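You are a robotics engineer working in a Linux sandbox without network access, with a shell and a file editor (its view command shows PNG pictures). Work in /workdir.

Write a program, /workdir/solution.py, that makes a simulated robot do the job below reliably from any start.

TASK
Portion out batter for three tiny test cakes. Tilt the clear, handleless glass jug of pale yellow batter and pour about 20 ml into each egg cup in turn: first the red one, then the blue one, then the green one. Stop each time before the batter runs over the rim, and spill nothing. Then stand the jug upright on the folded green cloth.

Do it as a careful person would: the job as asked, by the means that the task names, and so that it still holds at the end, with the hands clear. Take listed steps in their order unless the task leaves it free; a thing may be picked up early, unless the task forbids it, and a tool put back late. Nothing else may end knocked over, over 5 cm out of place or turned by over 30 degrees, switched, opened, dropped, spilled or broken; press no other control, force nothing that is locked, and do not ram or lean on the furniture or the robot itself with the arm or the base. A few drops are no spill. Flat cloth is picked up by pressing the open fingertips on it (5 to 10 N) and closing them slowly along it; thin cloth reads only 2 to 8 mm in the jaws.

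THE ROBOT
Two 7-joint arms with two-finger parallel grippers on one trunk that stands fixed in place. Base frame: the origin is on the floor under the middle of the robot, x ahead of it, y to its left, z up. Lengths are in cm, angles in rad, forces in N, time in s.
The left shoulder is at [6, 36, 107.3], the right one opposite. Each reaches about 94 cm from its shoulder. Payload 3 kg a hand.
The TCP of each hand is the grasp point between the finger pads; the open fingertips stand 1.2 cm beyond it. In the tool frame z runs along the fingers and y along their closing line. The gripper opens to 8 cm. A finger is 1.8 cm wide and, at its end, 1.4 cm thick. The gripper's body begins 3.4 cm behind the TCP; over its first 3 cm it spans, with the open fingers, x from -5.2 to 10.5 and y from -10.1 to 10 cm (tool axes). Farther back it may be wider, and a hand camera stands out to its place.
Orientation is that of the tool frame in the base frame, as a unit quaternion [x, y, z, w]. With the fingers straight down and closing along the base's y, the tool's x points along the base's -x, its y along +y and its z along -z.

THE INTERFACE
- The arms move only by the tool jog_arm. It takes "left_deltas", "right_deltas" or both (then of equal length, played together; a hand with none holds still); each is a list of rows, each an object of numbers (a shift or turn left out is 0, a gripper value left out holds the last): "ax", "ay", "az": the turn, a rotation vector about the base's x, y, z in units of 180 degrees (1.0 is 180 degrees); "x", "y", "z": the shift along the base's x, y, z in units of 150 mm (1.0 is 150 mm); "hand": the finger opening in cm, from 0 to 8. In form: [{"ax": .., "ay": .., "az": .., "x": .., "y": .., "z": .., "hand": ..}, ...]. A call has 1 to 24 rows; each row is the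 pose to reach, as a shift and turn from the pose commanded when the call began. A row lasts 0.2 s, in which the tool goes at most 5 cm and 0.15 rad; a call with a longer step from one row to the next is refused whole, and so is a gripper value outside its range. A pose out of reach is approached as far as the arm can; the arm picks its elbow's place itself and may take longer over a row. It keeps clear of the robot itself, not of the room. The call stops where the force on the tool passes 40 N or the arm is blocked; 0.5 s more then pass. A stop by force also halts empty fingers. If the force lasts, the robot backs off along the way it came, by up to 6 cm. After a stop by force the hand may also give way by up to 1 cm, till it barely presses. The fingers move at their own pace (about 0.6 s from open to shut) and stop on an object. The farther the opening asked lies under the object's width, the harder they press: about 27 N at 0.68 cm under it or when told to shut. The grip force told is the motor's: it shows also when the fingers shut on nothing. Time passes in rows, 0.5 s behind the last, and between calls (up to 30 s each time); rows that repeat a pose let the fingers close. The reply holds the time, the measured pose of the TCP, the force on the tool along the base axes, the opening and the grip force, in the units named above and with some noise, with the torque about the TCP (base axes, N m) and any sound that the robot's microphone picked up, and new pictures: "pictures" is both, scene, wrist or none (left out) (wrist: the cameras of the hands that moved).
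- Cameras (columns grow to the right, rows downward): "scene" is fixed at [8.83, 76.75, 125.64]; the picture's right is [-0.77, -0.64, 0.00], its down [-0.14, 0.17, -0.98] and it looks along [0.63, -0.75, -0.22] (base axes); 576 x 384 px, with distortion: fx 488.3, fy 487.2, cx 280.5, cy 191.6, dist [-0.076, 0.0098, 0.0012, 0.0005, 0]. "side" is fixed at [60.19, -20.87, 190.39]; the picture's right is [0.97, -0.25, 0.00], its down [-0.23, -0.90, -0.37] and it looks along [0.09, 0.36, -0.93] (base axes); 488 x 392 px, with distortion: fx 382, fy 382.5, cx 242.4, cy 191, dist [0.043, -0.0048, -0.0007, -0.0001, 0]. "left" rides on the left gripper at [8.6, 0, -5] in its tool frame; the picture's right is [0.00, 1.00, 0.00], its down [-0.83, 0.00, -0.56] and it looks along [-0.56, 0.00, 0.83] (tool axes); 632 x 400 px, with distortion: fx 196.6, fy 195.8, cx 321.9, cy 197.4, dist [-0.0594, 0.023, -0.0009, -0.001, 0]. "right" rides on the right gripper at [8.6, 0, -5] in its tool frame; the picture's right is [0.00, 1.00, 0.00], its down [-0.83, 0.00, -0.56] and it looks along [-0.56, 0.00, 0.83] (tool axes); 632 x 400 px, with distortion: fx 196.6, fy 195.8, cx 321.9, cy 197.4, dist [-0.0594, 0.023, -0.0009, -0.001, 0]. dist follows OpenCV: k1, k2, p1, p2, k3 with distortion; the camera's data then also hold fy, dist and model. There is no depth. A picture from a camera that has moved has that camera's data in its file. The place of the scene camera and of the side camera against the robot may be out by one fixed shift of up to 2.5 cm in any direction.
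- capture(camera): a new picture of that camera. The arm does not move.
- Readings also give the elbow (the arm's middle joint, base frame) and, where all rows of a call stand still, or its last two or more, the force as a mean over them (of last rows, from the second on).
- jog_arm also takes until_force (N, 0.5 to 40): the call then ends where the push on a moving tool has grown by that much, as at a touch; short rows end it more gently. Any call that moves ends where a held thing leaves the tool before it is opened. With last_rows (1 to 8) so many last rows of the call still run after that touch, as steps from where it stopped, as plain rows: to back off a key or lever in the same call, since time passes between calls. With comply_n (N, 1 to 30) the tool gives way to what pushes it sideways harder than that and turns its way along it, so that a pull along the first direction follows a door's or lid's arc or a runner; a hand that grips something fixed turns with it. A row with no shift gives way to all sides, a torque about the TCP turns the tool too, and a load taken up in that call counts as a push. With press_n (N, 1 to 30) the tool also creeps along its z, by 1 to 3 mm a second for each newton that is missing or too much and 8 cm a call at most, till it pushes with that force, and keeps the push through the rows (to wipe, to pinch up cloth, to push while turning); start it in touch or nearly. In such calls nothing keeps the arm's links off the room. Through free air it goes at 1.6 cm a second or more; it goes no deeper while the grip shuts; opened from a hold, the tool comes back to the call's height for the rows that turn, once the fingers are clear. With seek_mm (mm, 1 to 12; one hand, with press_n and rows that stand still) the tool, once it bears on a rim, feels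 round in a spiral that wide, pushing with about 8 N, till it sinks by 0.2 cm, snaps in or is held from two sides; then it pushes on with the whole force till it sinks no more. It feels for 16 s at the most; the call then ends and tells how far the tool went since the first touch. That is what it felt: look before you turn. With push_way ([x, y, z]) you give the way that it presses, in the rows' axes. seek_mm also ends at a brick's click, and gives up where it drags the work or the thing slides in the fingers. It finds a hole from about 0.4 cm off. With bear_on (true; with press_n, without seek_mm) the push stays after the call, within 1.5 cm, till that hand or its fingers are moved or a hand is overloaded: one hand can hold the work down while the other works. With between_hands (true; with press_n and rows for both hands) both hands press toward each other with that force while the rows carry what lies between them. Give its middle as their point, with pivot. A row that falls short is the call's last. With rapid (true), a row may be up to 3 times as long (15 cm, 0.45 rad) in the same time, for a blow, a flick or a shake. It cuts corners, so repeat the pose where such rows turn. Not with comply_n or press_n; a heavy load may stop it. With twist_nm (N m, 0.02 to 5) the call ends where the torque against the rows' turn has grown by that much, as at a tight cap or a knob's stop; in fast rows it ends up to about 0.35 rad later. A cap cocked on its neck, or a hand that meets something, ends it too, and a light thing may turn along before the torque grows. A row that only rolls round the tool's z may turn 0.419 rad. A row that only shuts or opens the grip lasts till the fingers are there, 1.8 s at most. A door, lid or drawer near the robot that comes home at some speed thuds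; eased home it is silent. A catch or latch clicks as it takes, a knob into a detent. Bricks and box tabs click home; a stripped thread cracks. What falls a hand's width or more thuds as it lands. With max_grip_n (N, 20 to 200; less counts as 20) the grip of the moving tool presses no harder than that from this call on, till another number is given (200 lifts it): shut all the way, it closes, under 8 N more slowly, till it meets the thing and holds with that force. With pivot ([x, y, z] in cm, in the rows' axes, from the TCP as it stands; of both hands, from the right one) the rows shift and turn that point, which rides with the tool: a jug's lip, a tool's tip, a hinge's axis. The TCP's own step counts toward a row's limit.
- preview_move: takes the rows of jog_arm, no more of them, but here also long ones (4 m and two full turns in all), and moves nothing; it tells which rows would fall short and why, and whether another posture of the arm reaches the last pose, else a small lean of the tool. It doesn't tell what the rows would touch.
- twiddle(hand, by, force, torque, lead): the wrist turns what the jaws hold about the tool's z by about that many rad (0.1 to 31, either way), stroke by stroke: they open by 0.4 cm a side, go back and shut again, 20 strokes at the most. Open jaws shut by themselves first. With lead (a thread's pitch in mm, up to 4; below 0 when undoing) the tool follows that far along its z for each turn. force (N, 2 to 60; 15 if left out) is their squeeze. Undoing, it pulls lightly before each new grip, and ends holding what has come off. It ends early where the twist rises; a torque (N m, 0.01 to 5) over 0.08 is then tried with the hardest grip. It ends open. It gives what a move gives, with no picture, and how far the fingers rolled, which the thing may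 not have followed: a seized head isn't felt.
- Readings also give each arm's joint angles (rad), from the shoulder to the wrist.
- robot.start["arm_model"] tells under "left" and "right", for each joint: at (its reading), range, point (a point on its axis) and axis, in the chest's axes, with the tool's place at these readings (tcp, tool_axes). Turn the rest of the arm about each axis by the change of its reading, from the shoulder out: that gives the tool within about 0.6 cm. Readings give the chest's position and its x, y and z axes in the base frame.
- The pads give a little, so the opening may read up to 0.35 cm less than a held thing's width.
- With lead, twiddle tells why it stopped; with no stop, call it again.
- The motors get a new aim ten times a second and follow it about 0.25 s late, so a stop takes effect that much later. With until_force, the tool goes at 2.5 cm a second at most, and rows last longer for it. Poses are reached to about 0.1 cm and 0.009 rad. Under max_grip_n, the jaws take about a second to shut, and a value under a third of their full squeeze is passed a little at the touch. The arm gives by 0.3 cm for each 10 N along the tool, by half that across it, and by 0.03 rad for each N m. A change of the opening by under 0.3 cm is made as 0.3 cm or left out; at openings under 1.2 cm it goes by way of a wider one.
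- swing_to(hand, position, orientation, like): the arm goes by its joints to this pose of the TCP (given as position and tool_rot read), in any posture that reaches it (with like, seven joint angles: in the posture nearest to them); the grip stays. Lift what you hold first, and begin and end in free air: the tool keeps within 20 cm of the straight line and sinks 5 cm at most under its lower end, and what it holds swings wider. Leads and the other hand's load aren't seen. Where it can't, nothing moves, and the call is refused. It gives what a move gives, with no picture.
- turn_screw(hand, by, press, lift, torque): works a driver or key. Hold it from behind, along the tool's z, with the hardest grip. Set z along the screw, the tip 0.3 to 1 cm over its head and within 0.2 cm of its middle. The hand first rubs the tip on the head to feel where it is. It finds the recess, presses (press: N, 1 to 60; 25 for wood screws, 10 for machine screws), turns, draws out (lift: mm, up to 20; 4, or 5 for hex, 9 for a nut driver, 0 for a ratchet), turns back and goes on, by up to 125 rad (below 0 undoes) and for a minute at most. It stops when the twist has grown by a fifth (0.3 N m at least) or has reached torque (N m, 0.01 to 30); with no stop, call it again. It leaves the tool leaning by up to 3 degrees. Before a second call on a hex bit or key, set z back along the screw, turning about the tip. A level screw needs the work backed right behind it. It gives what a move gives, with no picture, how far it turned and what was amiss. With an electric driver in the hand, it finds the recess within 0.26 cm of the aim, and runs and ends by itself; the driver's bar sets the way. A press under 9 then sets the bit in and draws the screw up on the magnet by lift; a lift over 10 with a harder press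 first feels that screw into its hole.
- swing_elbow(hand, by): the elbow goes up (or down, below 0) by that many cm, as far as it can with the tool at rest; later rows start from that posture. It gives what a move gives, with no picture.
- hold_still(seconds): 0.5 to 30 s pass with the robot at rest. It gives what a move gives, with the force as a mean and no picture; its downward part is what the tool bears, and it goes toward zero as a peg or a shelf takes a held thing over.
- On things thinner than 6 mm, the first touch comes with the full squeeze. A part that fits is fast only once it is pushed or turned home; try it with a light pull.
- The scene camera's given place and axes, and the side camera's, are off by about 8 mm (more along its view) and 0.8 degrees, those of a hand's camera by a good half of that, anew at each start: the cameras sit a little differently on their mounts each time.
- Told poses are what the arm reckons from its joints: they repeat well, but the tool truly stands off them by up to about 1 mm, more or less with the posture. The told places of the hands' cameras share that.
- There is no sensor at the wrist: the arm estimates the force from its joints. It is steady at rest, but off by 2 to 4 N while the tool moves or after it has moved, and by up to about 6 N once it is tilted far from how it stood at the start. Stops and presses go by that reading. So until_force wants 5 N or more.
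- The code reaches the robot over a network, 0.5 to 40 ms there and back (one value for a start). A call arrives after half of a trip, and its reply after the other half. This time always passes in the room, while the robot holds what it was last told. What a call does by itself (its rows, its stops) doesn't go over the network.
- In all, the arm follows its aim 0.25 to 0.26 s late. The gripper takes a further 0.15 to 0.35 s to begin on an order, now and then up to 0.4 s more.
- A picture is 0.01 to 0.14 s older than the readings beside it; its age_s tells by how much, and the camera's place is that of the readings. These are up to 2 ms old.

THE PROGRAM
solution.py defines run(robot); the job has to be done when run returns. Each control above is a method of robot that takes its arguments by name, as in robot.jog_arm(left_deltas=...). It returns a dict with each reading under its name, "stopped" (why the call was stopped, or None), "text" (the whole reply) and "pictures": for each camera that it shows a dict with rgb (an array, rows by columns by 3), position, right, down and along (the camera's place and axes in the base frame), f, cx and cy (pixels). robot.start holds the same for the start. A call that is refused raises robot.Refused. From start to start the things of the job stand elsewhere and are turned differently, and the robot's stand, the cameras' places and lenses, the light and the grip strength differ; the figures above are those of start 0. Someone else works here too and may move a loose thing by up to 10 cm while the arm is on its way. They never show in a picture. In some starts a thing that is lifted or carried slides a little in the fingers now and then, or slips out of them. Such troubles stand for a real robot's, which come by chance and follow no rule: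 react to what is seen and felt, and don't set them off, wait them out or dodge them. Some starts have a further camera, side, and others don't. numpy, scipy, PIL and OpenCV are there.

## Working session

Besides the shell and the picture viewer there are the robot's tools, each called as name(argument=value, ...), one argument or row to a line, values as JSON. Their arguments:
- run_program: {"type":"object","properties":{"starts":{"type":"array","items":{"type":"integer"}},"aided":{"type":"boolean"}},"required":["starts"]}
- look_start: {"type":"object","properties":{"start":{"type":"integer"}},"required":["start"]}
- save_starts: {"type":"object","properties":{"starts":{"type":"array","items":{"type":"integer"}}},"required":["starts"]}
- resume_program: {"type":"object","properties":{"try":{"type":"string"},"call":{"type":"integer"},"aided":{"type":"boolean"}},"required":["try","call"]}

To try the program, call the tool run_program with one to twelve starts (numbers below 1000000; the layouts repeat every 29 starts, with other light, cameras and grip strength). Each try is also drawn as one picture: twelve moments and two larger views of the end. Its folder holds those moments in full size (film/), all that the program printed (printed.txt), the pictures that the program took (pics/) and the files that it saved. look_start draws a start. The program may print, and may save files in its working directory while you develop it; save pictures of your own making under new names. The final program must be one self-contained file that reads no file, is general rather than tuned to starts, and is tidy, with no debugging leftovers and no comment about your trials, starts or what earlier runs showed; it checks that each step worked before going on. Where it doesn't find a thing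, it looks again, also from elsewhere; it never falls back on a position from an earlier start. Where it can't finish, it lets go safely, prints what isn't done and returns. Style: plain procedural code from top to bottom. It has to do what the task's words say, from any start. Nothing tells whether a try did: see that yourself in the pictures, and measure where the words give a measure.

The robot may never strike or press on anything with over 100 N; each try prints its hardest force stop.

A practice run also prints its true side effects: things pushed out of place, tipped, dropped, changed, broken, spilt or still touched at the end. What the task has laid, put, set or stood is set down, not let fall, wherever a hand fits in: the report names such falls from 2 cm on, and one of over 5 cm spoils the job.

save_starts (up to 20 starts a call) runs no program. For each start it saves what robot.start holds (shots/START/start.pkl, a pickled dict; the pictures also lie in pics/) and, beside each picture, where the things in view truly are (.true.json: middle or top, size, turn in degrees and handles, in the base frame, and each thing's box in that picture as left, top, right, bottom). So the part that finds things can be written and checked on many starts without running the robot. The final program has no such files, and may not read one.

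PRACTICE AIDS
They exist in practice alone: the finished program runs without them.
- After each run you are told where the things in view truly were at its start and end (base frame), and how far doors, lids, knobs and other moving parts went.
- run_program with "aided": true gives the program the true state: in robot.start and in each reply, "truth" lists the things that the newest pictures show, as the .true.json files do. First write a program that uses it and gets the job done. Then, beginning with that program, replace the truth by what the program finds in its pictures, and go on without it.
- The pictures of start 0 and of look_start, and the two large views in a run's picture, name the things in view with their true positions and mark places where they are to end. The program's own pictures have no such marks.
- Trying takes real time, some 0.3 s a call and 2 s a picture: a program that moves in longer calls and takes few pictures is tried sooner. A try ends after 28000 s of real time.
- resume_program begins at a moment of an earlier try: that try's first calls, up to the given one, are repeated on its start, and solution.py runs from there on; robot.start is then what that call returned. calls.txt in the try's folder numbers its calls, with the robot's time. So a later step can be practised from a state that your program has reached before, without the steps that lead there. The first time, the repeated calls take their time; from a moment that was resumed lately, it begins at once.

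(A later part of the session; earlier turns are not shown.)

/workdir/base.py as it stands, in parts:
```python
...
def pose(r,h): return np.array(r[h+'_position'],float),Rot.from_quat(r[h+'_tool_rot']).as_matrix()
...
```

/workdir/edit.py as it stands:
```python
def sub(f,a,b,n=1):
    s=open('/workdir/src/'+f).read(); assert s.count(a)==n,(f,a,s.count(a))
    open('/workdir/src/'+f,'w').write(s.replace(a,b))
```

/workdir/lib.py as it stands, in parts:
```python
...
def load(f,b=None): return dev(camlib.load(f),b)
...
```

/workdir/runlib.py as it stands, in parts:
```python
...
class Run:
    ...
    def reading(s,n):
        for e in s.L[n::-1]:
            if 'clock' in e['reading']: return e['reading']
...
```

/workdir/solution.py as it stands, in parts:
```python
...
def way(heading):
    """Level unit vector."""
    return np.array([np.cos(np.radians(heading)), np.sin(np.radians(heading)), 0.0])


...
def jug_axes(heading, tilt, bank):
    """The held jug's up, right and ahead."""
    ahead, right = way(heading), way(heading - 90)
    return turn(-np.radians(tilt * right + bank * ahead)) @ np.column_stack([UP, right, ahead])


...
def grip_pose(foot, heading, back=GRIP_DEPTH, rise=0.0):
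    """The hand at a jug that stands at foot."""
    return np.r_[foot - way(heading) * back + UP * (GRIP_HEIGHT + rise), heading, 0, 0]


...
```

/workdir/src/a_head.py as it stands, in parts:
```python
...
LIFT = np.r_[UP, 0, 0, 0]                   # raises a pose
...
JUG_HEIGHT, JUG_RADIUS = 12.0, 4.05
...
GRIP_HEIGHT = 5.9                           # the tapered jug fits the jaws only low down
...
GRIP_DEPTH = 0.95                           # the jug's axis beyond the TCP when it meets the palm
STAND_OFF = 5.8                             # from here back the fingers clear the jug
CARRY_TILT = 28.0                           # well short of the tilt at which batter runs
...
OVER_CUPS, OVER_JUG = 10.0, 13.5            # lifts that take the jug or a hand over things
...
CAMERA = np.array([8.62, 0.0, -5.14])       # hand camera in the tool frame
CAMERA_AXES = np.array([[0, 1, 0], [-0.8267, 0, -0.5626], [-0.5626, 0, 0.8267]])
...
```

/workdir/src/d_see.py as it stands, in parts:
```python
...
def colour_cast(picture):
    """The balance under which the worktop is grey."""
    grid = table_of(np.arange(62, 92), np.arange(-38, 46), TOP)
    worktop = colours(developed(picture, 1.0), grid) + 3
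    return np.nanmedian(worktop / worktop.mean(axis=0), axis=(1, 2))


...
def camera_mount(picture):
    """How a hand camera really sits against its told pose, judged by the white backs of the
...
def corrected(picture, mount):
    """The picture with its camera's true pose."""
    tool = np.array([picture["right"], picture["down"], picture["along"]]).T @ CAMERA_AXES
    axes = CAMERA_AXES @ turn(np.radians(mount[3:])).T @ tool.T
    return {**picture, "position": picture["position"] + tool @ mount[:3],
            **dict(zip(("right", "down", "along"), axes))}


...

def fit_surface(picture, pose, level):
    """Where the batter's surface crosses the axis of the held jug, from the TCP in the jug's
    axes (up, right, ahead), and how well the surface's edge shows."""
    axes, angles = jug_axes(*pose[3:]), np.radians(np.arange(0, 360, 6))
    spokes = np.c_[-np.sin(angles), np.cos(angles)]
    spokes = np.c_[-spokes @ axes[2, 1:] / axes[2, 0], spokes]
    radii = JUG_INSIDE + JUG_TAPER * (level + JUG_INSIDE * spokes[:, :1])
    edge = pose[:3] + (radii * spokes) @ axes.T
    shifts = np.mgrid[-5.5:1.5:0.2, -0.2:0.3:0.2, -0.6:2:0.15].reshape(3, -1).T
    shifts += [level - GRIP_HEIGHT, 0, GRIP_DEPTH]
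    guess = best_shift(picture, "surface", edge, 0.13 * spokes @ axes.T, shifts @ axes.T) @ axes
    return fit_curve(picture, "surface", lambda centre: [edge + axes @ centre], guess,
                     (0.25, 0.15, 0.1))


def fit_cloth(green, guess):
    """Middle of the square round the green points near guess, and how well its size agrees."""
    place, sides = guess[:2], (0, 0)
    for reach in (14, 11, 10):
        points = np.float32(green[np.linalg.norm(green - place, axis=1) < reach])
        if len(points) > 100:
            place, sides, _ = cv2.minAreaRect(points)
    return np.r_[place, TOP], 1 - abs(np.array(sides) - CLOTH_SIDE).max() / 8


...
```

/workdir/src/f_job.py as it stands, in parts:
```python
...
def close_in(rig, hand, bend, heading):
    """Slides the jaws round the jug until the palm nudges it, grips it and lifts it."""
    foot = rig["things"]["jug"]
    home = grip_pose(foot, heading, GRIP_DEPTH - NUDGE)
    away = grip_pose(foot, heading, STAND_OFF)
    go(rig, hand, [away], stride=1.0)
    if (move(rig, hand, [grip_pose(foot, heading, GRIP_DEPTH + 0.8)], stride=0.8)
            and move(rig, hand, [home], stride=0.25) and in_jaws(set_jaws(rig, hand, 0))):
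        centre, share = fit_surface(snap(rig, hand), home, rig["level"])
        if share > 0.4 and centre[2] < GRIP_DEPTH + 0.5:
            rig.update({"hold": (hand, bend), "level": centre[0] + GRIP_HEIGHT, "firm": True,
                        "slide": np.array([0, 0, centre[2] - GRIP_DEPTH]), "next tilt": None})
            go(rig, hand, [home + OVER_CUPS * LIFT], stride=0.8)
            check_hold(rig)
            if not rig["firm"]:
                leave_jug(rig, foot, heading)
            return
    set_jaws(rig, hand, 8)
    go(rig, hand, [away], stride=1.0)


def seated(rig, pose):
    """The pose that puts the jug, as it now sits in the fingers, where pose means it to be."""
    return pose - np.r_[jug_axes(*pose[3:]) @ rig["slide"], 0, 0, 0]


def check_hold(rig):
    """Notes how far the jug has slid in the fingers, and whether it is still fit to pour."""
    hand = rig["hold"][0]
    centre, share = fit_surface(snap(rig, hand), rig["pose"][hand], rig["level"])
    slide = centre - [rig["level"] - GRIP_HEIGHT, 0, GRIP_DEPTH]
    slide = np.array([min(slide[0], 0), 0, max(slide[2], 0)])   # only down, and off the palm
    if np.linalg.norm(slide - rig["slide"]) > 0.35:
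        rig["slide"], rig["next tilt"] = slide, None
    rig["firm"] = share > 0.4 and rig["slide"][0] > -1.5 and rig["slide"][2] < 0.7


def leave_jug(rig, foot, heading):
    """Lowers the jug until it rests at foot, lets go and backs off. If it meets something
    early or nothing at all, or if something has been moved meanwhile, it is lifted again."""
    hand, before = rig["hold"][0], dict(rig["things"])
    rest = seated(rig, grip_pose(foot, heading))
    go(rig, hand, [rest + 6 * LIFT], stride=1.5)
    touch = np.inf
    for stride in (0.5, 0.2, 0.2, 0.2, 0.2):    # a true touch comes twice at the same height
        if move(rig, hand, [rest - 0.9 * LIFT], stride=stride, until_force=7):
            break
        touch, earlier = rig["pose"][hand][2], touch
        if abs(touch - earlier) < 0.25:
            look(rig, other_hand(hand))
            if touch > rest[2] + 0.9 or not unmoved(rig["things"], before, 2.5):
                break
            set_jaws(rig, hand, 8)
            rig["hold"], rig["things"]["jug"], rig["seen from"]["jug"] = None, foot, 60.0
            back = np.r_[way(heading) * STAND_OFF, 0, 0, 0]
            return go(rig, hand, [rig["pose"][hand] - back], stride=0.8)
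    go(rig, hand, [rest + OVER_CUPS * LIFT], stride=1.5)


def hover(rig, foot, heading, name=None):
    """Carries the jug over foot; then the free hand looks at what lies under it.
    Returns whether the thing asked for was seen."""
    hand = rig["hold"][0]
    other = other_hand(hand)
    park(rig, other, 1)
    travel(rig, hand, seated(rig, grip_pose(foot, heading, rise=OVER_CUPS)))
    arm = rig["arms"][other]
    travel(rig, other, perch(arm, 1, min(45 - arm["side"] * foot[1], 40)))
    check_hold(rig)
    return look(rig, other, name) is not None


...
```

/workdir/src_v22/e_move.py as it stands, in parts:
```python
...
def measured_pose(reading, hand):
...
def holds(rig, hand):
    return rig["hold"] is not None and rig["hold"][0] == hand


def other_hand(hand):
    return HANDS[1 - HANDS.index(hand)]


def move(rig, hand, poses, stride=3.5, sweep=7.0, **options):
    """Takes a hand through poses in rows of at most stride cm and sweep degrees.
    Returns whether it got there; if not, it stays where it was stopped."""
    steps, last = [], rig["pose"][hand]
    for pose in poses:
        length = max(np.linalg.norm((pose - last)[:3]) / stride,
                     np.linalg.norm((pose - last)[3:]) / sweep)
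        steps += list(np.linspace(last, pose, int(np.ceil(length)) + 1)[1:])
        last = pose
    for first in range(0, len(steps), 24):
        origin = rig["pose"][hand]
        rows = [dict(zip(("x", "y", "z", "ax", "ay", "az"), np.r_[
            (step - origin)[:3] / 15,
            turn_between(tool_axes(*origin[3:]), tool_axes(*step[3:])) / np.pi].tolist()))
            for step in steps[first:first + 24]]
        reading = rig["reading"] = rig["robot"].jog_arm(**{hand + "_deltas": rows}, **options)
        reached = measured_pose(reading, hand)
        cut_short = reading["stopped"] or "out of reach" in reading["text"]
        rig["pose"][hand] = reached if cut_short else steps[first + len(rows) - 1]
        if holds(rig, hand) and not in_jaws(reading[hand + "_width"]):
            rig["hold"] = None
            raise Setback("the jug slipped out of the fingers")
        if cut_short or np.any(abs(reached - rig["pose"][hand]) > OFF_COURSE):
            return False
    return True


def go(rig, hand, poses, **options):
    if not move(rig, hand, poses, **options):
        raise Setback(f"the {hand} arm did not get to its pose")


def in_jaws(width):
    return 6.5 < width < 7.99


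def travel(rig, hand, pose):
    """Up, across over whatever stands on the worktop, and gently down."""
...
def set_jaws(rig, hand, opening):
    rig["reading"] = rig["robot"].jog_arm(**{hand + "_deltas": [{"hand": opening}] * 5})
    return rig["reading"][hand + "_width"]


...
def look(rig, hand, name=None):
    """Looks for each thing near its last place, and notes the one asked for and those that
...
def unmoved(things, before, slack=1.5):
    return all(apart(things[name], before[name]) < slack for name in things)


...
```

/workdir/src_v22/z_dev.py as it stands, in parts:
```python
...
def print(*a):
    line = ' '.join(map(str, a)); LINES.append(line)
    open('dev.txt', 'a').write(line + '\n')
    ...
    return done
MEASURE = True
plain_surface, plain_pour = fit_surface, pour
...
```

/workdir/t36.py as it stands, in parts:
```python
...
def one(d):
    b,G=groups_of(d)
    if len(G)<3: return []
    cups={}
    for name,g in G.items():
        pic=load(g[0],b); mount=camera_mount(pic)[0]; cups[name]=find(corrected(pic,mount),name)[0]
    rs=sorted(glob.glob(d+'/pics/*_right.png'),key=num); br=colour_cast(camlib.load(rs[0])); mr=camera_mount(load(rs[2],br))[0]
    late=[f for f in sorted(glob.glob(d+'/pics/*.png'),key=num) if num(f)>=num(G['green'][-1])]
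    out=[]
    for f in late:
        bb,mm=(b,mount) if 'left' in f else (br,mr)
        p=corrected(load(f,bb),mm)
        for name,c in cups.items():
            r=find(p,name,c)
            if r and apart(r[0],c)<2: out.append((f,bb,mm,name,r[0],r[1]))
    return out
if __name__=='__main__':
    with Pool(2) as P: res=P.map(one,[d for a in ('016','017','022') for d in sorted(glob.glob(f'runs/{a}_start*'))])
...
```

View /workdir/pics/m.png

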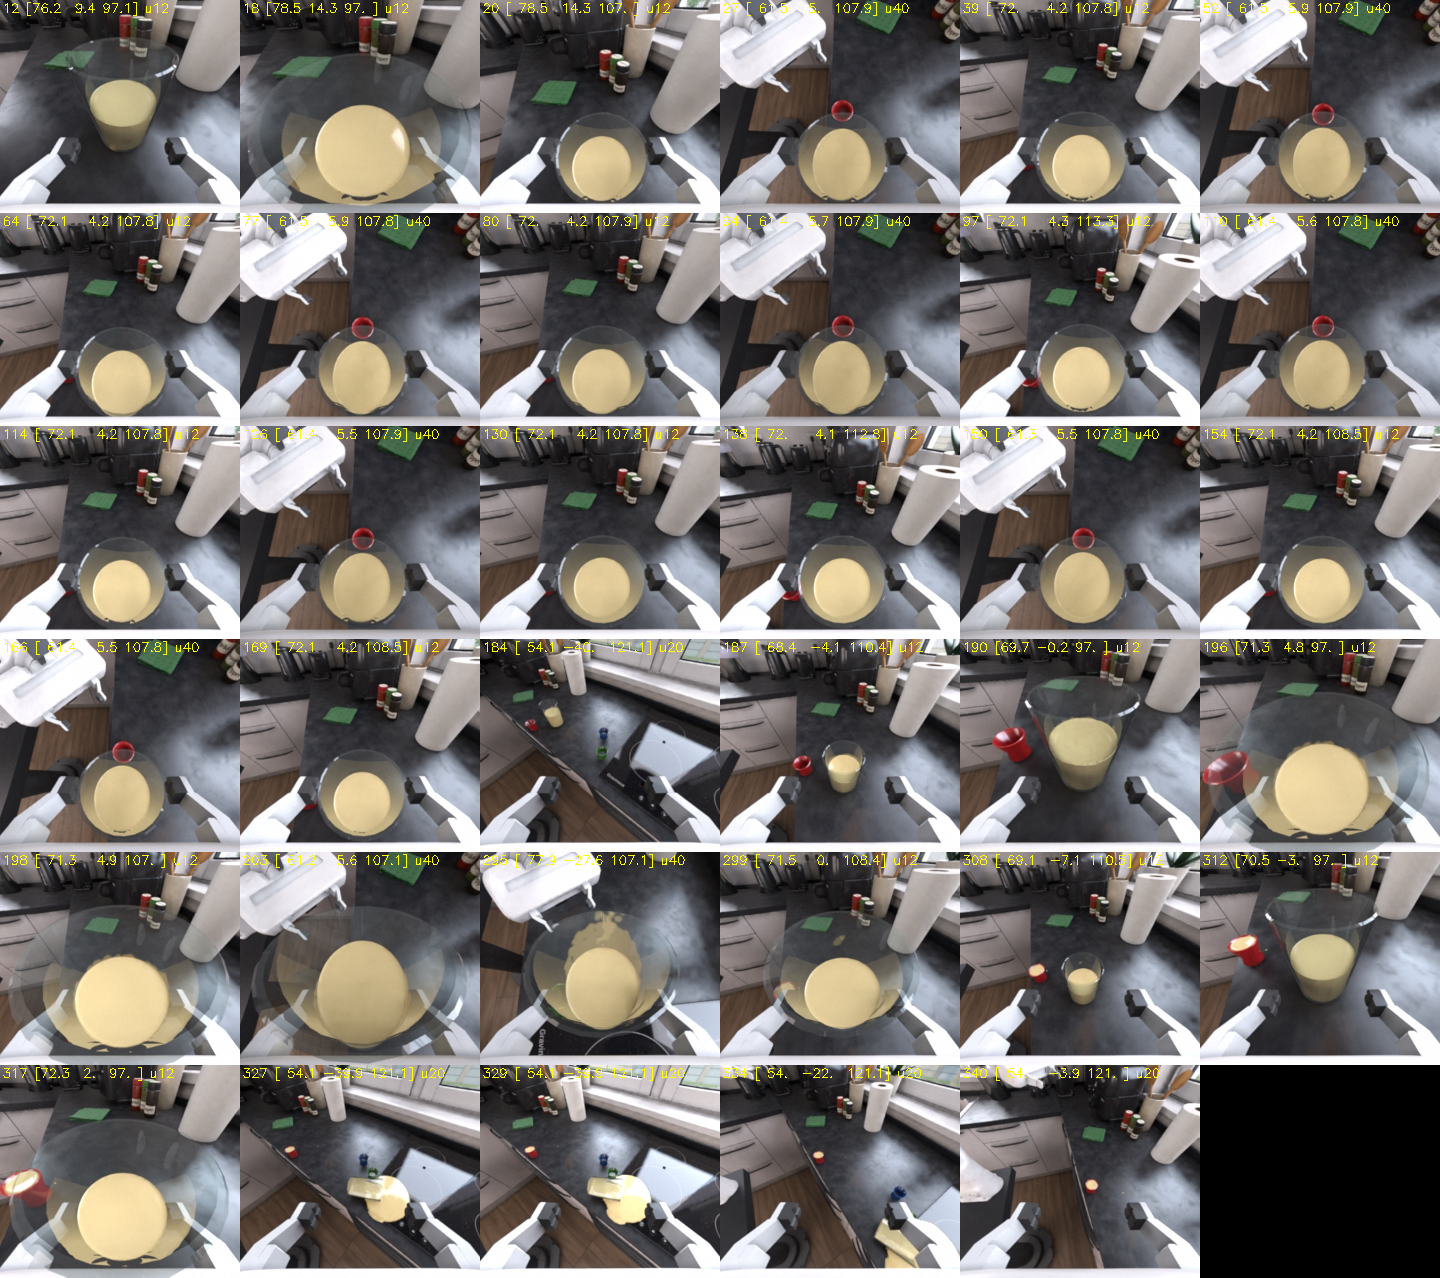

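```bash
cd /workdir; cat src/[a-f]_*.py > solution.py; cat >> solution.py <<'EOF'

def run(robot):
    np.set_printoptions(precision=2, suppress=True)
    def tell(tag, r):
        t = robot.capture(camera='right').get('truth', [])
        j = [(x['centre'], x['tilt']) for x in t if x['name'].startswith('jug')]
        print(tag, r['clock'], r['right_position'], 'w', r['right_width'], 'g', r['right_grip_force'], 'F', r['right_wrist_force'], j, (r.get('stopped') or '')[:90])
    tell('start', robot.start)
    tell('lift', robot.jog_arm(right_deltas=[{'z': z / 15} for z in np.linspace(0, 10, 14)[1:].tolist()]))
    tell('still', robot.hold_still(seconds=2))
    for i in range(2):
        tell('down', robot.jog_arm(right_deltas=[{'z': -z / 15} for z in np.linspace(0, 9, 19)[1:].tolist()], until_force=7))
    tell('open', robot.jog_arm(right_deltas=[{'hand': 8}] * 5))
    r = robot.hold_still(seconds=0.5)
    while r['right_position'][2] > 97.4:
        r = robot.jog_arm(right_deltas=[{'z': -z / 15} for z in (0.5, 1.0)]); tell('slide down', r)
EOF
python3 - <<'EOF'
import pickle,glob,numpy as np
exec(open('/workdir/lib.py').read()); exec(open('/workdir/src/e_move.py').read())
rows=[]
for f in sorted(glob.glob('runs/0[12][35678]_start*/log.pkl')):
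    L=pickle.load(open(f,'rb'))['log']; w=None; w0=None; last=None; seen=set()
    for e in L:
        r=e['reading']
        if 'clock' in r: last=r
        if not e['hold']: w0=None; continue
        h=e['hold'][0]
        j=[t for t in r.get('truth',[]) if t['name'].startswith('jug')]
        if j and last:
            p=measured_pose(last,h); rel=jug_axes(*p[3:]).T@(np.array(j[0]['centre'])-p[:3])
            k=(round(rel[0]*2)/2,h)
            if k not in seen and (rel[0]<-0.6 or not seen): seen.add(k); rows.append((f[5:-8],e['n'],rel.round(1).tolist(),last[h+'_width'],last[h+'_grip_force']))
w=[r[3] for r in rows if r[2][0]>-0.3]; print('unslid widths',min(w),max(w),len(w))
for r in rows:
    if r[2][0]<-0.6: print(r,[q[3] for q in rows if q[0]==r[0]][0])
EOF
```

```text
unslid widths 7.47 7.81 33
('015_start11', 15, [-4.9, -0.1, 2.4], 7.96, 40.9) 7.62
('015_start11', 26, [-5.4, -0.4, 3.3], 7.99, 0.0) 7.62
('015_start3', 61, [-1.0, -0.1, 0.7], 7.94, 20.7) 7.48
('015_start5', 45, [-0.7, -0.0, 1.5], 8.0, 0.1) 7.8
('016_start11', 14, [-2.1, -0.0, 1.0], 7.72, 40.8) 7.72
```

resume_program(
  try="024_start1017",
  call=14,
  aided=true,
)

```text
start 1017: the program ran to its end; ended at 43 s after 26 calls; force stops 0; side effects: none; picture: runs/025_start1017/film.png
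truly, at the start (base frame, cm): jug of waffle batter middle [78.6, 14.4, 97.0], turned 92.0 degrees; egg cup middle [61.4, 11.4, 93.1], turned -44.0 degrees; egg cup middle [78.6, -21.6, 93.1], turned -115.0 degrees; egg cup middle [69.9, -27.4, 93.1], turned -41.0 degrees; folded cleaning cloth middle [73.7, 46.4, 91.8], turned -119.0 degrees; hob power key middle [64.4, -48.0, 91.6], slid to -0.0 (shut 0.0, open 0.2); hob minus key middle [64.4, -52.0, 91.6], slid to -0.0 (shut 0.0, open 0.2); hob plus key middle [64.4, -56.0, 91.6], slid to -0.0 (shut 0.0, open 0.2)
truly, at the end (base frame, cm): jug of waffle batter middle [78.9, 15.0, 97.0], turned 101.0 degrees; egg cup middle [61.4, 11.4, 93.1], turned -44.0 degrees; egg cup middle [78.6, -21.6, 93.1], turned -115.0 degrees; egg cup middle [69.9, -27.4, 93.1], turned -41.0 degrees; folded cleaning cloth middle [73.7, 46.4, 91.8], turned -119.0 degrees; top tableware drawer middle [81.8, 16.8, 77.4], slid to 0.0 (shut 0.0, open 45.0); kitchen roll middle [103.0, 20.0, 102.5], turned -90.0 degrees; pepper jar middle [95.5, 36.5, 96.5], turned -70.0 degrees; marjoram jar middle [96.5, 42.0, 96.5], turned -70.0 degrees; paprika jar middle [95.0, 47.5, 96.5], turned -70.0 degrees; air fryer timer dial middle [83.3, 64.5, 112.9], turned to 0.0 degrees (shut 0.0, open 270.0); middle tableware drawer middle [79.8, 16.8, 52.8], slid to 0.0 (shut 0.0, open 45.0); utensil crock middle [108.0, 46.5, 100.0], turned -90.0 degrees
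truly, parts that move: hob power key slides from 0 (shut) to 2 (open) mm: -0 at the start, -0 to -0 on the way, -0 at the end; hob minus key slides from 0 (shut) to 2 (open) mm: -0 at the start, -0 to -0 on the way, -0 at the end; hob plus key slides from 0 (shut) to 2 (open) mm: -0 at the start, -0 to -0 on the way, -0 at the end; air fryer timer dial turns from 0 (shut) to 270 (open) degrees: 0 at the start, 0 to 0 on the way, 0 at the end; hob one zone key slides from 0 (shut) to 2 (open) mm: -0 at the start, -0 to -0 on the way, -0 at the end; hob two zone key slides from 0 (shut) to 2 (open) mm: -0 at the start, -0 to -0 on the way, -0 at the end; hob three zone key slides from 0 (shut) to 2 (open) mm: -0 at the start, -0 to -0 on the way, -0 at the end; top tableware drawer slides from 0 (shut) to 450 (open) mm: 0 at the start, 0 to 0 on the way, 0 at the end
start 24.3 [78.43, 14.19, 96.93] w 7.73 g 33.4 F [2.0, 2.0, 1.9] [([78.9, 14.9, 97.0], 0)] 
lift 27.4 [78.45, 14.26, 106.88] w 7.96 g 33.7 F [1.6, 0.9, -3.9] [([78.8, 14.7, 100.3], 0)] 
still 30.0 [78.46, 14.24, 106.87] w 7.96 g 33.9 F [1.6, 0.8, -3.8] [([78.8, 14.7, 100.3], 0)] 
down 32.4 [78.51, 14.2, 103.55] w 7.96 g 34.1 F [1.8, 1.5, -1.2] [([78.8, 14.7, 97.0], 0)] stopped in row 9 (right hand): the force on the tool changed by as much as was asked; the 
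down 33.4 [78.51, 14.19, 103.55] w 7.96 g 34.1 F [1.5, 2.1, -1.0] [([78.8, 14.7, 97.0], 0)] stopped in row 3 (right hand): the force on the tool changed by as much as was asked; the 
open 34.9 [78.47, 14.19, 103.58] w 7.99 g 0.0 F [2.8, 0.7, 3.2] [([78.8, 14.6, 97.0], 0)] 
slide down 36.9 [78.43, 14.18, 102.55] w 7.99 g 0.3 F [3.4, 1.6, 3.9] [([78.8, 14.8, 97.0], 0)] 
slide down 37.8 [78.43, 14.16, 101.46] w 7.99 g 0.0 F [0.8, -0.5, 3.6] [([78.9, 15.0, 97.0], 1)] 
slide down 38.8 [78.4, 14.18, 100.46] w 7.99 g 0.1 F [0.3, 0.1, 4.0] [([78.9, 15.0, 97.1], 1)] 
slide down 39.7 [78.46, 14.15, 99.59] w 7.99 g 0.0 F [0.4, 1.1, 2.5] [([78.9, 15.0, 97.0], 1)] 
slide down 40.6 [78.44, 14.13, 98.51] w 7.99 g 0.0 F [-0.5, 1.1, 2.1] [([78.9, 15.0, 97.0], 0)] 
slide down 41.6 [78.46, 14.19, 97.58] w 7.99 g 0.0 F [1.0, 1.2, 2.0] [([78.9, 15.0, 97.0], 0)] 
slide down 42.5 [78.48, 14.19, 96.5] w 7.99 g 0.1 F [1.0, 1.1, 1.3] [([78.9, 15.0, 97.0], 0)]
```

```bash
cd /workdir; cat > t39.py <<'EOF'
# held-jug pictures: shallow against deep surface fit
from lib import *
import glob,sys,inspect
from multiprocessing import Pool
exec(open('/workdir/src/e_move.py').read())
src=open('/workdir/src/d_see.py').read(); a=src.index('def fit_surface'); b=src.index('def fit_cloth')
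import re
body=src[a:b]
exec(re.sub(r'mgrid\[-[\d.]+:1.5','mgrid[-5.5:1.5',body).replace('def fit_surface','def shallow'))
exec(re.sub(r'mgrid\[-[\d.]+:1.5','mgrid[-7.7:1.5',body).replace('def fit_surface','def deep'))
num=lambda f:int(f.split('/')[-1].split('_')[0])
def pose_of(raw):
    tool=np.array([raw["right"],raw["down"],raw["along"]]).T@CAMERA_AXES
    return measured_pose({'h_tool_rot':Rotation.from_matrix(tool).as_quat(),'h_position':raw['position']-tool@CAMERA},'h')
def one(d):
    out=[]
    fs=sorted(glob.glob(d+'/pics/*_right.png'),key=num); b=colour_cast(camlib.load(fs[0])); m,s=camera_mount(load(fs[2],b)); level=6.3; first=True
    for f in fs[3:]:
        raw=load(f,b); pose=pose_of(raw); p=corrected(raw,m)
        if pose[2]>118: continue
        c1,s1=shallow(p,pose,level); c2,s2=deep(p,pose,level)
        if max(s1,s2)>0.35:
            if first and s1>0.5 and pose[2]<98 and c1[2]<1.5: level=c1[0]+GRIP_HEIGHT; first=False
            z=np.array([level-GRIP_HEIGHT,0,GRIP_DEPTH])
            if abs(c1-c2).max()>0.3 or '1017' in d: out.append(f'{d[5:]} {num(f)} shallow {c1-z} {s1:.2f} deep {c2-z} {s2:.2f}')
    return out
if __name__=='__main__':
    with Pool(2) as P:
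        for o in P.map(one,sorted(glob.glob('runs/02[24]_start*'))+['runs/015_start11']):
            for l in o: print(l)
EOF
time python3 t39.py
python3 - <<'EOF'
import pickle,glob,numpy as np
for f in sorted(glob.glob('/workdir/runs/0[12][35678]_start*/log.pkl')):
    L=pickle.load(open(f,'rb'))['log']; holds=[]; prev=None; lastw={}
    for e in L:
        r=e['reading']
        if e['hold'] and 'clock' in r:
            if not prev: holds.append([lastw[e['hold'][0]]])
            if r[e['hold'][0]+'_grip_force']>15: holds[-1].append(r[e['hold'][0]+'_width'])
        if 'clock' in r: prev=e['hold']; lastw={h:r[h+'_width'] for h in ('left','right')}
    print(f[14:-8],[(h[0],round(min(h)-h[0],2),round(max(h)-h[0],2)) for h in holds])
EOF
```

```text
024_start1017 18 shallow [-0.   -0.   -0.21] 0.93 deep [-0.   -0.   -0.21] 0.93
024_start1017 20 shallow [-0.91 -0.07 -0.41] 0.48 deep [-6.68 -0.18 -0.35] 0.85
024_start1017 27 shallow [-1.21  0.29 -0.46] 0.32 deep [-6.58 -0.15 -0.39] 0.77
024_start1017 39 shallow [-0.87 -0.06 -0.35] 0.48 deep [-6.72 -0.2  -0.11] 0.90
024_start1017 52 shallow [-0.78 -0.02 -0.53] 0.42 deep [-6.74 -0.17 -0.14] 0.73
024_start1017 64 shallow [-1.07 -0.04 -0.34] 0.52 deep [-6.7  -0.21 -0.57] 0.83
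024_start1017 77 shallow [-0.8  -0.04 -0.44] 0.33 deep [-6.45 -0.15 -0.44] 0.82
024_start1017 80 shallow [-0.97 -0.05 -0.3 ] 0.53 deep [-6.67 -0.19 -0.34] 0.92
024_start1017 94 shallow [-0.54  0.03 -0.44] 0.30 deep [-6.46 -0.15 -0.43] 0.82
024_start1017 97 shallow [-0.91 -0.07 -0.23] 0.50 deep [-6.79 -0.19  0.09] 0.88
024_start1017 110 shallow [-0.77 -0.02 -0.37] 0.42 deep [-6.83 -0.16  0.02] 0.75
024_start1017 114 shallow [-0.97 -0.05 -0.16] 0.47 deep [-6.78 -0.18  0.04] 0.88
024_start1017 126 shallow [-0.8  -0.03 -0.37] 0.38 deep [-6.8  -0.16 -0.  ] 0.78
024_start1017 130 shallow [-5.92 -0.14 -0.1 ] 0.63 deep [-6.83 -0.17  0.48] 0.77
024_start1017 138 shallow [-0.83 -0.04 -0.13] 0.48 deep [-6.85 -0.17  0.42] 0.78
024_start1017 150 shallow [-1.52 -0.02 -0.36] 0.42 deep [-6.39 -0.11 -0.13] 0.62
024_start1017 154 shallow [-0.96 -0.08 -0.14] 0.47 deep [-6.86 -0.16  0.37] 0.80
024_start1017 166 shallow [-1.54 -0.02 -0.38] 0.40 deep [-6.97 -0.15  0.24] 0.63
024_start1017 169 shallow [-0.98 -0.08 -0.14] 0.48 deep [-6.9  -0.16  0.31] 0.82
024_start1017 196 shallow [-0.1  -0.04 -0.09] 0.95 deep [-0.1  -0.04 -0.09] 0.95
024_start1017 198 shallow [-0.08 -0.04 -0.11] 0.95 deep [-0.08 -0.04 -0.11] 0.95
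024_start1017 203 shallow [-0.05 -0.   -0.18] 0.78 deep [-0.05 -0.   -0.18] 0.78
024_start1017 295 shallow [-1.96 -0.09  1.22] 0.78 deep [-1.96 -0.09  1.22] 0.78
024_start1017 299 shallow [-1.56 -0.04  1.08] 0.90 deep [-1.56 -0.04  1.08] 0.90
024_start1017 317 shallow [-0.62 -0.03 -0.09] 0.95 deep [-0.62 -0.03 -0.09] 0.95
013_start6 [(7.66, -0.06, 0.0)]
015_start0 [(7.47, 0.0, 0.0), (7.77, 0.0, 0.0)]
015_start1 [(7.78, 0.0, 0.0), (7.51, 0.0, 0.0)]
015_start10 [(7.49, 0.0, 0.0), (7.59, 0.0, 0.0)]
015_start11 [(7.62, 0.0, 0.34), (7.51, -0.03, 0.0)]
015_start15 [(7.5, -0.01, 0.0)]
015_start2 [(7.78, -0.25, 0.0), (7.53, 0.0, 0.0)]
015_start24 [(7.8, 0.0, 0.0), (7.8, 0.0, 0.0)]
015_start25 [(7.7, 0.0, 0.0), (7.82, 0.0, 0.0), (7.73, -0.15, 0.0)]
015_start3 [(7.48, 0.0, 0.02), (7.83, 0.0, 0.11)]
015_start5 [(7.8, -0.3, 0.0)]
015_start7 [(7.61, -0.03, 0.0), (7.51, 0.0, 0.0)]
015_start9 [(7.6, 0.0, 0.0), (7.63, 0.0, 0.0)]
016_start0 [(7.5, 0.0, 0.0), (7.75, 0.0, 0.0)]
016_start11 [(7.65, 0.0, 0.07), (7.55, -0.07, 0.0), (7.65, 0.0, 0.0)]
016_start15 [(7.7, -0.02, 0.0)]
016_start24 [(7.8, 0.0, 0.0), (7.77, 0.0, 0.0)]
016_start3 [(7.48, 0.0, 0.0), (7.81, -0.31, 0.0)]
016_start5 [(7.8, 0.0, 0.0)]
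017_start0 [(7.5, 0.0, 0.0), (7.75, 0.0, 0.0)]
017_start10 [(7.49, 0.0, 0.0), (7.59, 0.0, 0.0)]
017_start22 [(7.59, -0.03, 0.0)]
017_start5 [(7.8, -0.25, 0.0)]
018_start12 [(7.78, -0.3, 0.0)]
018_start13 [(7.71, -0.01, 0.0), (7.84, 0.0, 0.0)]
018_start14 [(7.77, -0.07, 0.0), (7.58, 0.0, 0.0)]
018_start16 [(7.81, 0.0, 0.0), (7.5, 0.0, 0.0)]
018_start17 [(7.49, 0.0, 0.0), (7.83, 0.0, 0.0)]
018_start18 [(7.8, 0.0, 0.0), (7.82, 0.0, 0.0)]
018_start19 [(7.78, -0.29, 0.0), (7.78, -0.22, 0.0)]
018_start8 [(7.5, 0.0, 0.0)]
023_start0 [(7.47, 0.0, 0.0), (7.47, 0.0, 0.0), (7.75, 0.0, 0.0)]
023_start11 [(7.68, -0.23, 0.0), (7.48, -0.07, 0.0), (7.45, 0.0, 0.0)]
023_start3 [(7.56, 0.0, 0.0), (7.81, -0.29, 0.0), (7.56, -0.08, 0.0)]
real	0m11.442s
user	0m14.590s
sys	0m2.785s
```

```bash
cd /workdir; cat runs/01[678]_start*/dev.txt runs/023_start*/dev.txt | grep fit_surface | sed -E 's/.*\] ([01]\.[0-9]+) level.*/\1/' | sort -n | awk '{a[NR]=$1} END{print NR; for(i=1;i<=25;i++) printf "%s ", a[i]; print ""; print a[int(NR/2)]}'; grep -H fit_surface runs/01[678]_start*/dev.txt runs/023_start*/dev.txt | grep -E '\] 0\.[0-5][0-9] level' | cut -c1-170; grep -A14 "take_jug\|T\[1[34]\]" runs/016_start11/dev.txt | head -40 | cut -c1-170
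```

```text
254
0.45 0.45 0.47 0.47 0.48 0.48 0.50 0.50 0.53 0.53 0.53 0.53 0.55 0.55 0.57 0.57 0.58 0.60 0.62 0.62 0.62 0.62 0.62 0.62 0.63 
0.83
runs/016_start11/dev.txt:[280] t=220.6 fit_surface [-0.6  -0.1   0.95] 0.57 level 5.51 slide [-0.2 -0.1 -0. ] true [ 0.07 -0.05  0.05]
runs/016_start15/dev.txt:[187] t=151.2 fit_surface [-0.04 -0.11  0.85] 0.53 level 6.09 slide [-0.23 -0.11 -0.1 ] true [ 0.02 -0.04 -0.02]
runs/016_start15/dev.txt:[257] t=208.3 fit_surface [-0.5  -0.07  0.88] 0.50 level 5.68 slide [-0.28 -0.07 -0.07] true [-0.03 -0.01 -0.02]
runs/016_start24/dev.txt:[112] t=80.6 fit_surface [-0.63  0.04  0.65] 0.50 level 5.30 slide [-0.03  0.04 -0.3 ] true [ 0.02 -0.02 -0.21]
runs/016_start24/dev.txt:[254] t=190.4 fit_surface [-1.53  0.02  0.72] 0.55 level 4.40 slide [-0.03  0.02 -0.23] true [ 0.05  0.02 -0.22]
runs/016_start3/dev.txt:[125] t=120.4 fit_surface [-1.04  0.01  0.97] 0.57 level 5.06 slide [-0.2   0.01  0.02] true [-0.26 -0.03  0.01]
runs/016_start3/dev.txt:[218] t=194.3 fit_surface [-1.58 -0.07  1.29] 0.47 level 4.62 slide [-0.3  -0.07  0.34] true [-0.27 -0.    0.33]
runs/016_start3/dev.txt:[311] t=250.8 fit_surface [-2.15 -0.04  1.69] 0.45 level 4.18 slide [-0.43 -0.04  0.74] true [-0.25  0.04  0.55]
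runs/016_start5/dev.txt:[102] t=75.3 fit_surface [0.84 0.02 0.67] 0.53 level 6.86 slide [-0.12  0.02 -0.28] true [-0.01  0.02 -0.12]
runs/017_start22/dev.txt:[119] t=83.1 fit_surface [1.34 0.17 0.32] 0.48 level 6.91 slide [ 0.34  0.17 -0.63] true [-0.01  0.06 -0.01]
runs/017_start5/dev.txt:[19] t=26.5 fit_surface [1.33 0.   0.75] 0.58 level 7.26 slide [-0.03  0.   -0.2 ] true [ 0.02  0.01 -0.12]
runs/017_start5/dev.txt:[108] t=71.9 fit_surface [1.01 0.14 0.82] 0.48 level 6.88 slide [ 0.03  0.14 -0.13] true [0.04 0.07 0.22]
runs/017_start5/dev.txt:[150] t=104.7 fit_surface [0.84 0.23 1.31] 0.47 level 6.85 slide [-0.1   0.23  0.36] true [-0.    0.03  0.46]
runs/018_start18/dev.txt:[56] t=120.2 fit_surface [-0.06  0.01  0.74] 0.53 level 5.86 slide [-0.02  0.01 -0.21] true [ 0.02 -0.04 -0.2 ]
runs/018_start18/dev.txt:[68] t=155.0 fit_surface [-0.    0.01  0.84] 0.55 level 5.86 slide [ 0.04  0.01 -0.11] true [ 0.    0.01 -0.16]
runs/018_start8/dev.txt:[53] t=114.8 fit_surface [0.16 0.06 0.9 ] 0.53 level 6.09 slide [-0.03  0.06 -0.05] true [ 0.05  0.06 -0.01]
runs/023_start11/dev.txt:[37] t=64.8 fit_surface [ 1.25 -0.03  0.39] 0.45 level 6.79 slide [ 0.36 -0.03 -0.56] true [ 0.05  0.04 -0.11]
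  T[14] in hand [-2.09 -0.05  0.99  0.82] w 7.72 yaw 4
[15] t=21.7 fit_surface [-1.29 -0.03  1.07] 0.80 level 6.81 slide [-2.2  -0.03  0.12] true [-2.19 -0.05  0.04]
  T[20] jug [59.9 13.1 97. ] -180.0 0 t 31.0
[20] t=31.0 leave_jug [59.96 13.2  91.  ] 69 None
[20] t=31.0 take_jug ('right', 1) None [57.47  6.83 99.07 68.62 11.75] w 7.99 f 0.0
[22] t=32.6 look ('right', 'jug') True [59.99 13.07] err [ 0.09 -0.03]
[24] t=34.5 look ('right', 'jug') True [60.04 13.33] err [0.14 0.23]
  T[27] jug [60.1 13.6 97. ] -179.0 0 t 38.8
[29] t=40.5 fit_surface [ 0.92 -0.05  0.91] 0.98 level 6.61 slide [ 0.21 -0.05 -0.04] true 
  T[30] in hand [ 0.15 -0.05  0.95 -0.48] w 7.55 yaw 5
[31] t=43.6 fit_surface [0.84 0.02 0.94] 0.90 level 6.82 slide [-0.08  0.02 -0.01] true [ 0.05 -0.05 -0.  ]
[31] t=43.6 take_jug ('right', 1) ('right', 1) [ 59.86  12.87 106.9   68.35  12.  ] w 7.55 f 40.7
[31] t=43.6 plan_pour red c20 h69 r0.0 [ 52.53  -2.51  98.33 -60.    24.  ]
[34] t=51.4 camera_mount [ 0.32 -0.21  0.14  0.05 -0.66  0.69] 1.00
[34] t=51.4 look ('left', 'red') True [ 58.71 -12.87] err [-0.09 -0.07]
[34] t=51.4 cup_volume red 0.0 tilt 28.0 w 7.55
[35] t=51.4 fit_surface [ 0.81 -0.05  0.91] 0.75 level 6.82 slide [-0.11 -0.05 -0.04] true [0.07 0.01 0.04]
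[38] t=56.3 cup_volume red 0.0 tilt 52.4 w 7.51
[40] t=57.0 cup_volume red 0.0 tilt 52.7 w 7.51
[42] t=57.8 cup_volume red 0.0 tilt 53.0 w 7.51
[44] t=58.5 cup_volume red 0.0 tilt 53.3 w 7.51
[46] t=59.3 cup_volume red 0.0 tilt 53.6 w 7.51
[48] t=60.1 cup_volume red 0.0 tilt 53.9 w 7.51
[50] t=60.8 cup_volume red 0.0 tilt 54.2 w 7.51
[52] t=61.6 cup_volume red 0.0 tilt 54.5 w 7.51
[54] t=62.4 cup_volume red 0.0 tilt 54.8 w 7.51
--
[302] t=263.2 take_jug ('left', -1) ('left', -1) [ 66.55   7.93 106.9   16.26  12.  ] w 7.65 f 40.5
[305] t=267.9 fit_surface [-0.57  0.    0.94] 0.85 level 5.38 slide [-0.05  0.   -0.01] true [ 0.03 -0.08 -0.05]
[306] t=267.9 look ('right', 'cloth') True [76.  26.5] err [-0.4 -0.5]
  T[311] jug [76.  26.5 98.6] -138.0 0 t 277.7
[311] t=277.7 leave_jug [76.  26.5 92.7] 34 None
[313] t=279.4 look ('left', 'jug') True [75.97 26.71] err [-0.03  0.21]
The jug stands on the cloth.
end 315 284.4
```

```bash
cd /workdir; cp -r src src_v24; python3 - <<'EOF'
from edit import sub
sub('d_see.py','np.mgrid[-5.5:1.5:0.2,','np.mgrid[-7.7:1.5:0.2,')
sub('a_head.py','''STAND_OFF = 5.8 ''','''EMPTY, WEDGED = 6.5, 7.93                   # jaw openings: without the jug; high up on it
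STAND_OFF = 5.8 ''')
sub('e_move.py','''not in_jaws(reading[hand + "_width"]):''','''reading[hand + "_width"] < EMPTY:''')
sub('e_move.py','''def in_jaws(width):
    return 6.5 < width < 7.99


''','')
sub('f_job.py','''    """Slides the jaws round the jug until the palm nudges it, grips it and lifts it."""''',
'''    """Slides the jaws round the jug until the palm nudges it, grips it and lifts it.
    If it slides in the fingers on the way up, it is put back."""''')
sub('f_job.py','''            and move(rig, hand, [home], stride=0.25) and in_jaws(set_jaws(rig, hand, 0))):''',
'''            and move(rig, hand, [home], stride=0.25) and EMPTY < set_jaws(rig, hand, 0) < WEDGED):''')
sub('f_job.py','''            go(rig, hand, [home + OVER_CUPS * LIFT], stride=0.8)
            check_hold(rig)
            if not rig["firm"]:
                leave_jug(rig, foot, heading)
            return
''','''            for rise in np.linspace(0, OVER_CUPS, 4)[1:]:
                go(rig, hand, [home + rise * LIFT], stride=0.8)
                check_hold(rig)
                if not rig["firm"]:
                    return leave_jug(rig, foot, heading)
            return
''')
sub('f_job.py','''    rig["firm"] = share > 0.4 and rig["slide"][0] > -1.5 and rig["slide"][2] < 0.7
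''','''    rig["firm"] = (share > 0.4 and rig["slide"][0] > -1.5 and rig["slide"][2] < 0.7
                   and rig["reading"][hand + "_width"] < WEDGED)
''')
a=open('src/f_job.py').read(); i=a.index('def leave_jug'); j=a.index('def hover')
new='''def leave_jug(rig, foot, heading):
    """Lowers the jug until it rests at foot and lets go. If it meets something early or
    nothing at all, or if something has been moved meanwhile, it is lifted again."""
    hand, before = rig["hold"][0], dict(rig["things"])
    rest, low = seated(rig, grip_pose(foot, heading)), foot[2] + GRIP_HEIGHT
    highest = (rest[2] if rig["firm"] else foot[2] + JUG_HEIGHT + 1) + 0.9
    touch = np.inf
    for stride in (0.5, 0.2, 0.2, 0.2, 0.2):    # a true touch comes twice at the same height
        if move(rig, hand, [np.r_[rest[:2], low - 0.9, rest[3:]]], stride=stride, until_force=7):
            break
        touch, earlier = rig["pose"][hand][2], touch
        if abs(touch - earlier) < 0.25:
            look(rig, other_hand(hand))
            if touch > highest or not unmoved(rig["things"], before, 2.5):
                break
            return let_go(rig, foot)
    go(rig, hand, [rest + OVER_CUPS * LIFT], stride=1.5)


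def let_go(rig, foot):
    """Opens the jaws and backs them off from low down, where the jug is narrow enough."""
    hand = rig["hold"][0]
    set_jaws(rig, hand, 8)
    rig["hold"], rig["things"]["jug"], rig["seen from"]["jug"] = None, foot, 60.0
    pose = rig["pose"][hand].copy()
    pose[2] = min(pose[2], foot[2] + GRIP_HEIGHT)
    go(rig, hand, [pose], stride=0.5)
    go(rig, hand, [pose - np.r_[way(pose[3]) * STAND_OFF, 0, 0, 0]], stride=0.8)


'''
open('src/f_job.py','w').write(a[:i]+new+a[j:])
EOF
./build.sh dev; sed -i 's/^MEASURE = True/MEASURE = False/' solution.py; awk 'length>100' src/[a-f]_*.py
```

```text
1141 solution.py
```

run_program(
  starts=[1017,11],
  aided=true,
)

```text
start 1017: the program ran to its end; ended at 311 s after 377 calls; force stops 0; side effects: none; picture: runs/026_start1017/film.png
truly, at the start (base frame, cm): jug of waffle batter middle [78.6, 14.4, 97.0], turned 92.0 degrees; egg cup middle [61.4, 11.4, 93.1], turned -44.0 degrees; egg cup middle [78.6, -21.6, 93.1], turned -115.0 degrees; egg cup middle [69.9, -27.4, 93.1], turned -41.0 degrees; folded cleaning cloth middle [73.7, 46.4, 91.8], turned -119.0 degrees; hob power key middle [64.4, -48.0, 91.6], slid to -0.0 (shut 0.0, open 0.2); hob minus key middle [64.4, -52.0, 91.6], slid to -0.0 (shut 0.0, open 0.2); hob plus key middle [64.4, -56.0, 91.6], slid to -0.0 (shut 0.0, open 0.2)
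truly, at the end (base frame, cm): jug of waffle batter middle [73.6, 46.3, 98.6], turned 121.0 degrees; egg cup middle [61.4, 11.4, 93.1], turned -44.0 degrees; egg cup middle [78.6, -21.6, 93.1], turned -115.0 degrees; egg cup middle [69.9, -27.4, 93.1], turned -41.0 degrees; folded cleaning cloth middle [73.7, 46.4, 91.8], turned -119.0 degrees; hob power key middle [64.4, -48.0, 91.6], slid to -0.0 (shut 0.0, open 0.2); hob minus key middle [64.4, -52.0, 91.6], slid to -0.0 (shut 0.0, open 0.2); hob plus key middle [64.4, -56.0, 91.6], slid to -0.0 (shut 0.0, open 0.2); air fryer timer dial middle [83.3, 64.5, 112.9], turned to 0.0 degrees (shut 0.0, open 270.0)
truly, parts that move: hob power key slides from 0 (shut) to 2 (open) mm: -0 at the start, -0 to -0 on the way, -0 at the end; hob minus key slides from 0 (shut) to 2 (open) mm: -0 at the start, -0 to -0 on the way, -0 at the end; hob plus key slides from 0 (shut) to 2 (open) mm: -0 at the start, -0 to -0 on the way, -0 at the end; air fryer timer dial turns from 0 (shut) to 270 (open) degrees: 0 at the start, 0 to 0 on the way, 0 at the end; hob one zone key slides from 0 (shut) to 2 (open) mm: -0 at the start, -0 to -0 on the way, -0 at the end; hob two zone key slides from 0 (shut) to 2 (open) mm: -0 at the start, -0 to -0 on the way, -0 at the end; hob three zone key slides from 0 (shut) to 2 (open) mm: -0 at the start, -0 to -0 on the way, -0 at the end; top tableware drawer slides from 0 (shut) to 450 (open) mm: 0 at the start, 0 to 0 on the way, 0 at the end
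The jug stands on the cloth.

start 11: the program ran to its end; ended at 276 s after 301 calls; force stops 0; side effects: none; picture: runs/026_start11/film.png
truly, at the start (base frame, cm): jug of waffle batter middle [59.9, 13.0, 97.0], turned -177.0 degrees; egg cup middle [58.8, -12.8, 93.1], turned -14.0 degrees; egg cup middle [75.8, -19.1, 93.1], turned -17.0 degrees; egg cup middle [62.0, -24.2, 93.1], turned 144.0 degrees; folded cleaning cloth middle [76.4, 27.0, 91.8], turned 89.0 degrees; hob power key middle [59.4, -48.0, 91.6], slid to -0.0 (shut 0.0, open 0.2); hob minus key middle [59.4, -52.0, 91.6], slid to -0.0 (shut 0.0, open 0.2); pepper jar middle [90.5, 36.5, 96.5], turned -70.0 degrees; hob plus key middle [59.4, -56.0, 91.6], slid to -0.0 (shut 0.0, open 0.2); kitchen roll middle [98.0, 20.0, 102.5], turned -90.0 degrees
truly, at the end (base frame, cm): jug of waffle batter middle [76.1, 26.6, 98.6], turned -144.0 degrees; egg cup middle [58.8, -12.8, 93.1], turned -14.0 degrees; egg cup middle [75.8, -19.1, 93.1], turned -17.0 degrees; egg cup middle [62.0, -24.2, 93.1], turned 144.0 degrees; folded cleaning cloth middle [76.4, 27.0, 91.8], turned 89.0 degrees; hob power key middle [59.4, -48.0, 91.6], slid to -0.0 (shut 0.0, open 0.2); hob minus key middle [59.4, -52.0, 91.6], slid to -0.0 (shut 0.0, open 0.2); hob plus key middle [59.4, -56.0, 91.6], slid to -0.0 (shut 0.0, open 0.2); air fryer timer dial middle [78.3, 64.5, 112.9], turned to 0.0 degrees (shut 0.0, open 270.0); air fryer temperature dial middle [78.3, 73.5, 112.9], turned to 0.0 degrees (shut 0.0, open 270.0); pepper jar middle [90.5, 36.5, 96.5], turned -70.0 degrees; paprika jar middle [90.0, 47.5, 96.5], turned -70.0 degrees; marjoram jar middle [91.5, 42.0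, 96.5], turned -70.0 degrees
truly, parts that move: hob power key slides from 0 (shut) to 2 (open) mm: -0 at the start, -0 to -0 on the way, -0 at the end; hob minus key slides from 0 (shut) to 2 (open) mm: -0 at the start, -0 to -0 on the way, -0 at the end; hob plus key slides from 0 (shut) to 2 (open) mm: -0 at the start, -0 to -0 on the way, -0 at the end; air fryer timer dial turns from 0 (shut) to 270 (open) degrees: 0 at the start, 0 to 0 on the way, 0 at the end; air fryer temperature dial turns from 0 (shut) to 270 (open) degrees: 0 at the start, 0 to 0 on the way, 0 at the end; hob one zone key slides from 0 (shut) to 2 (open) mm: -0 at the start, -0 to -0 on the way, -0 at the end; hob two zone key slides from 0 (shut) to 2 (open) mm: -0 at the start, -0 to -0 on the way, -0 at the end; hob three zone key slides from 0 (shut) to 2 (open) mm: -0 at the start, -0 to -0 on the way, -0 at the end
The jug stands on the cloth.
```

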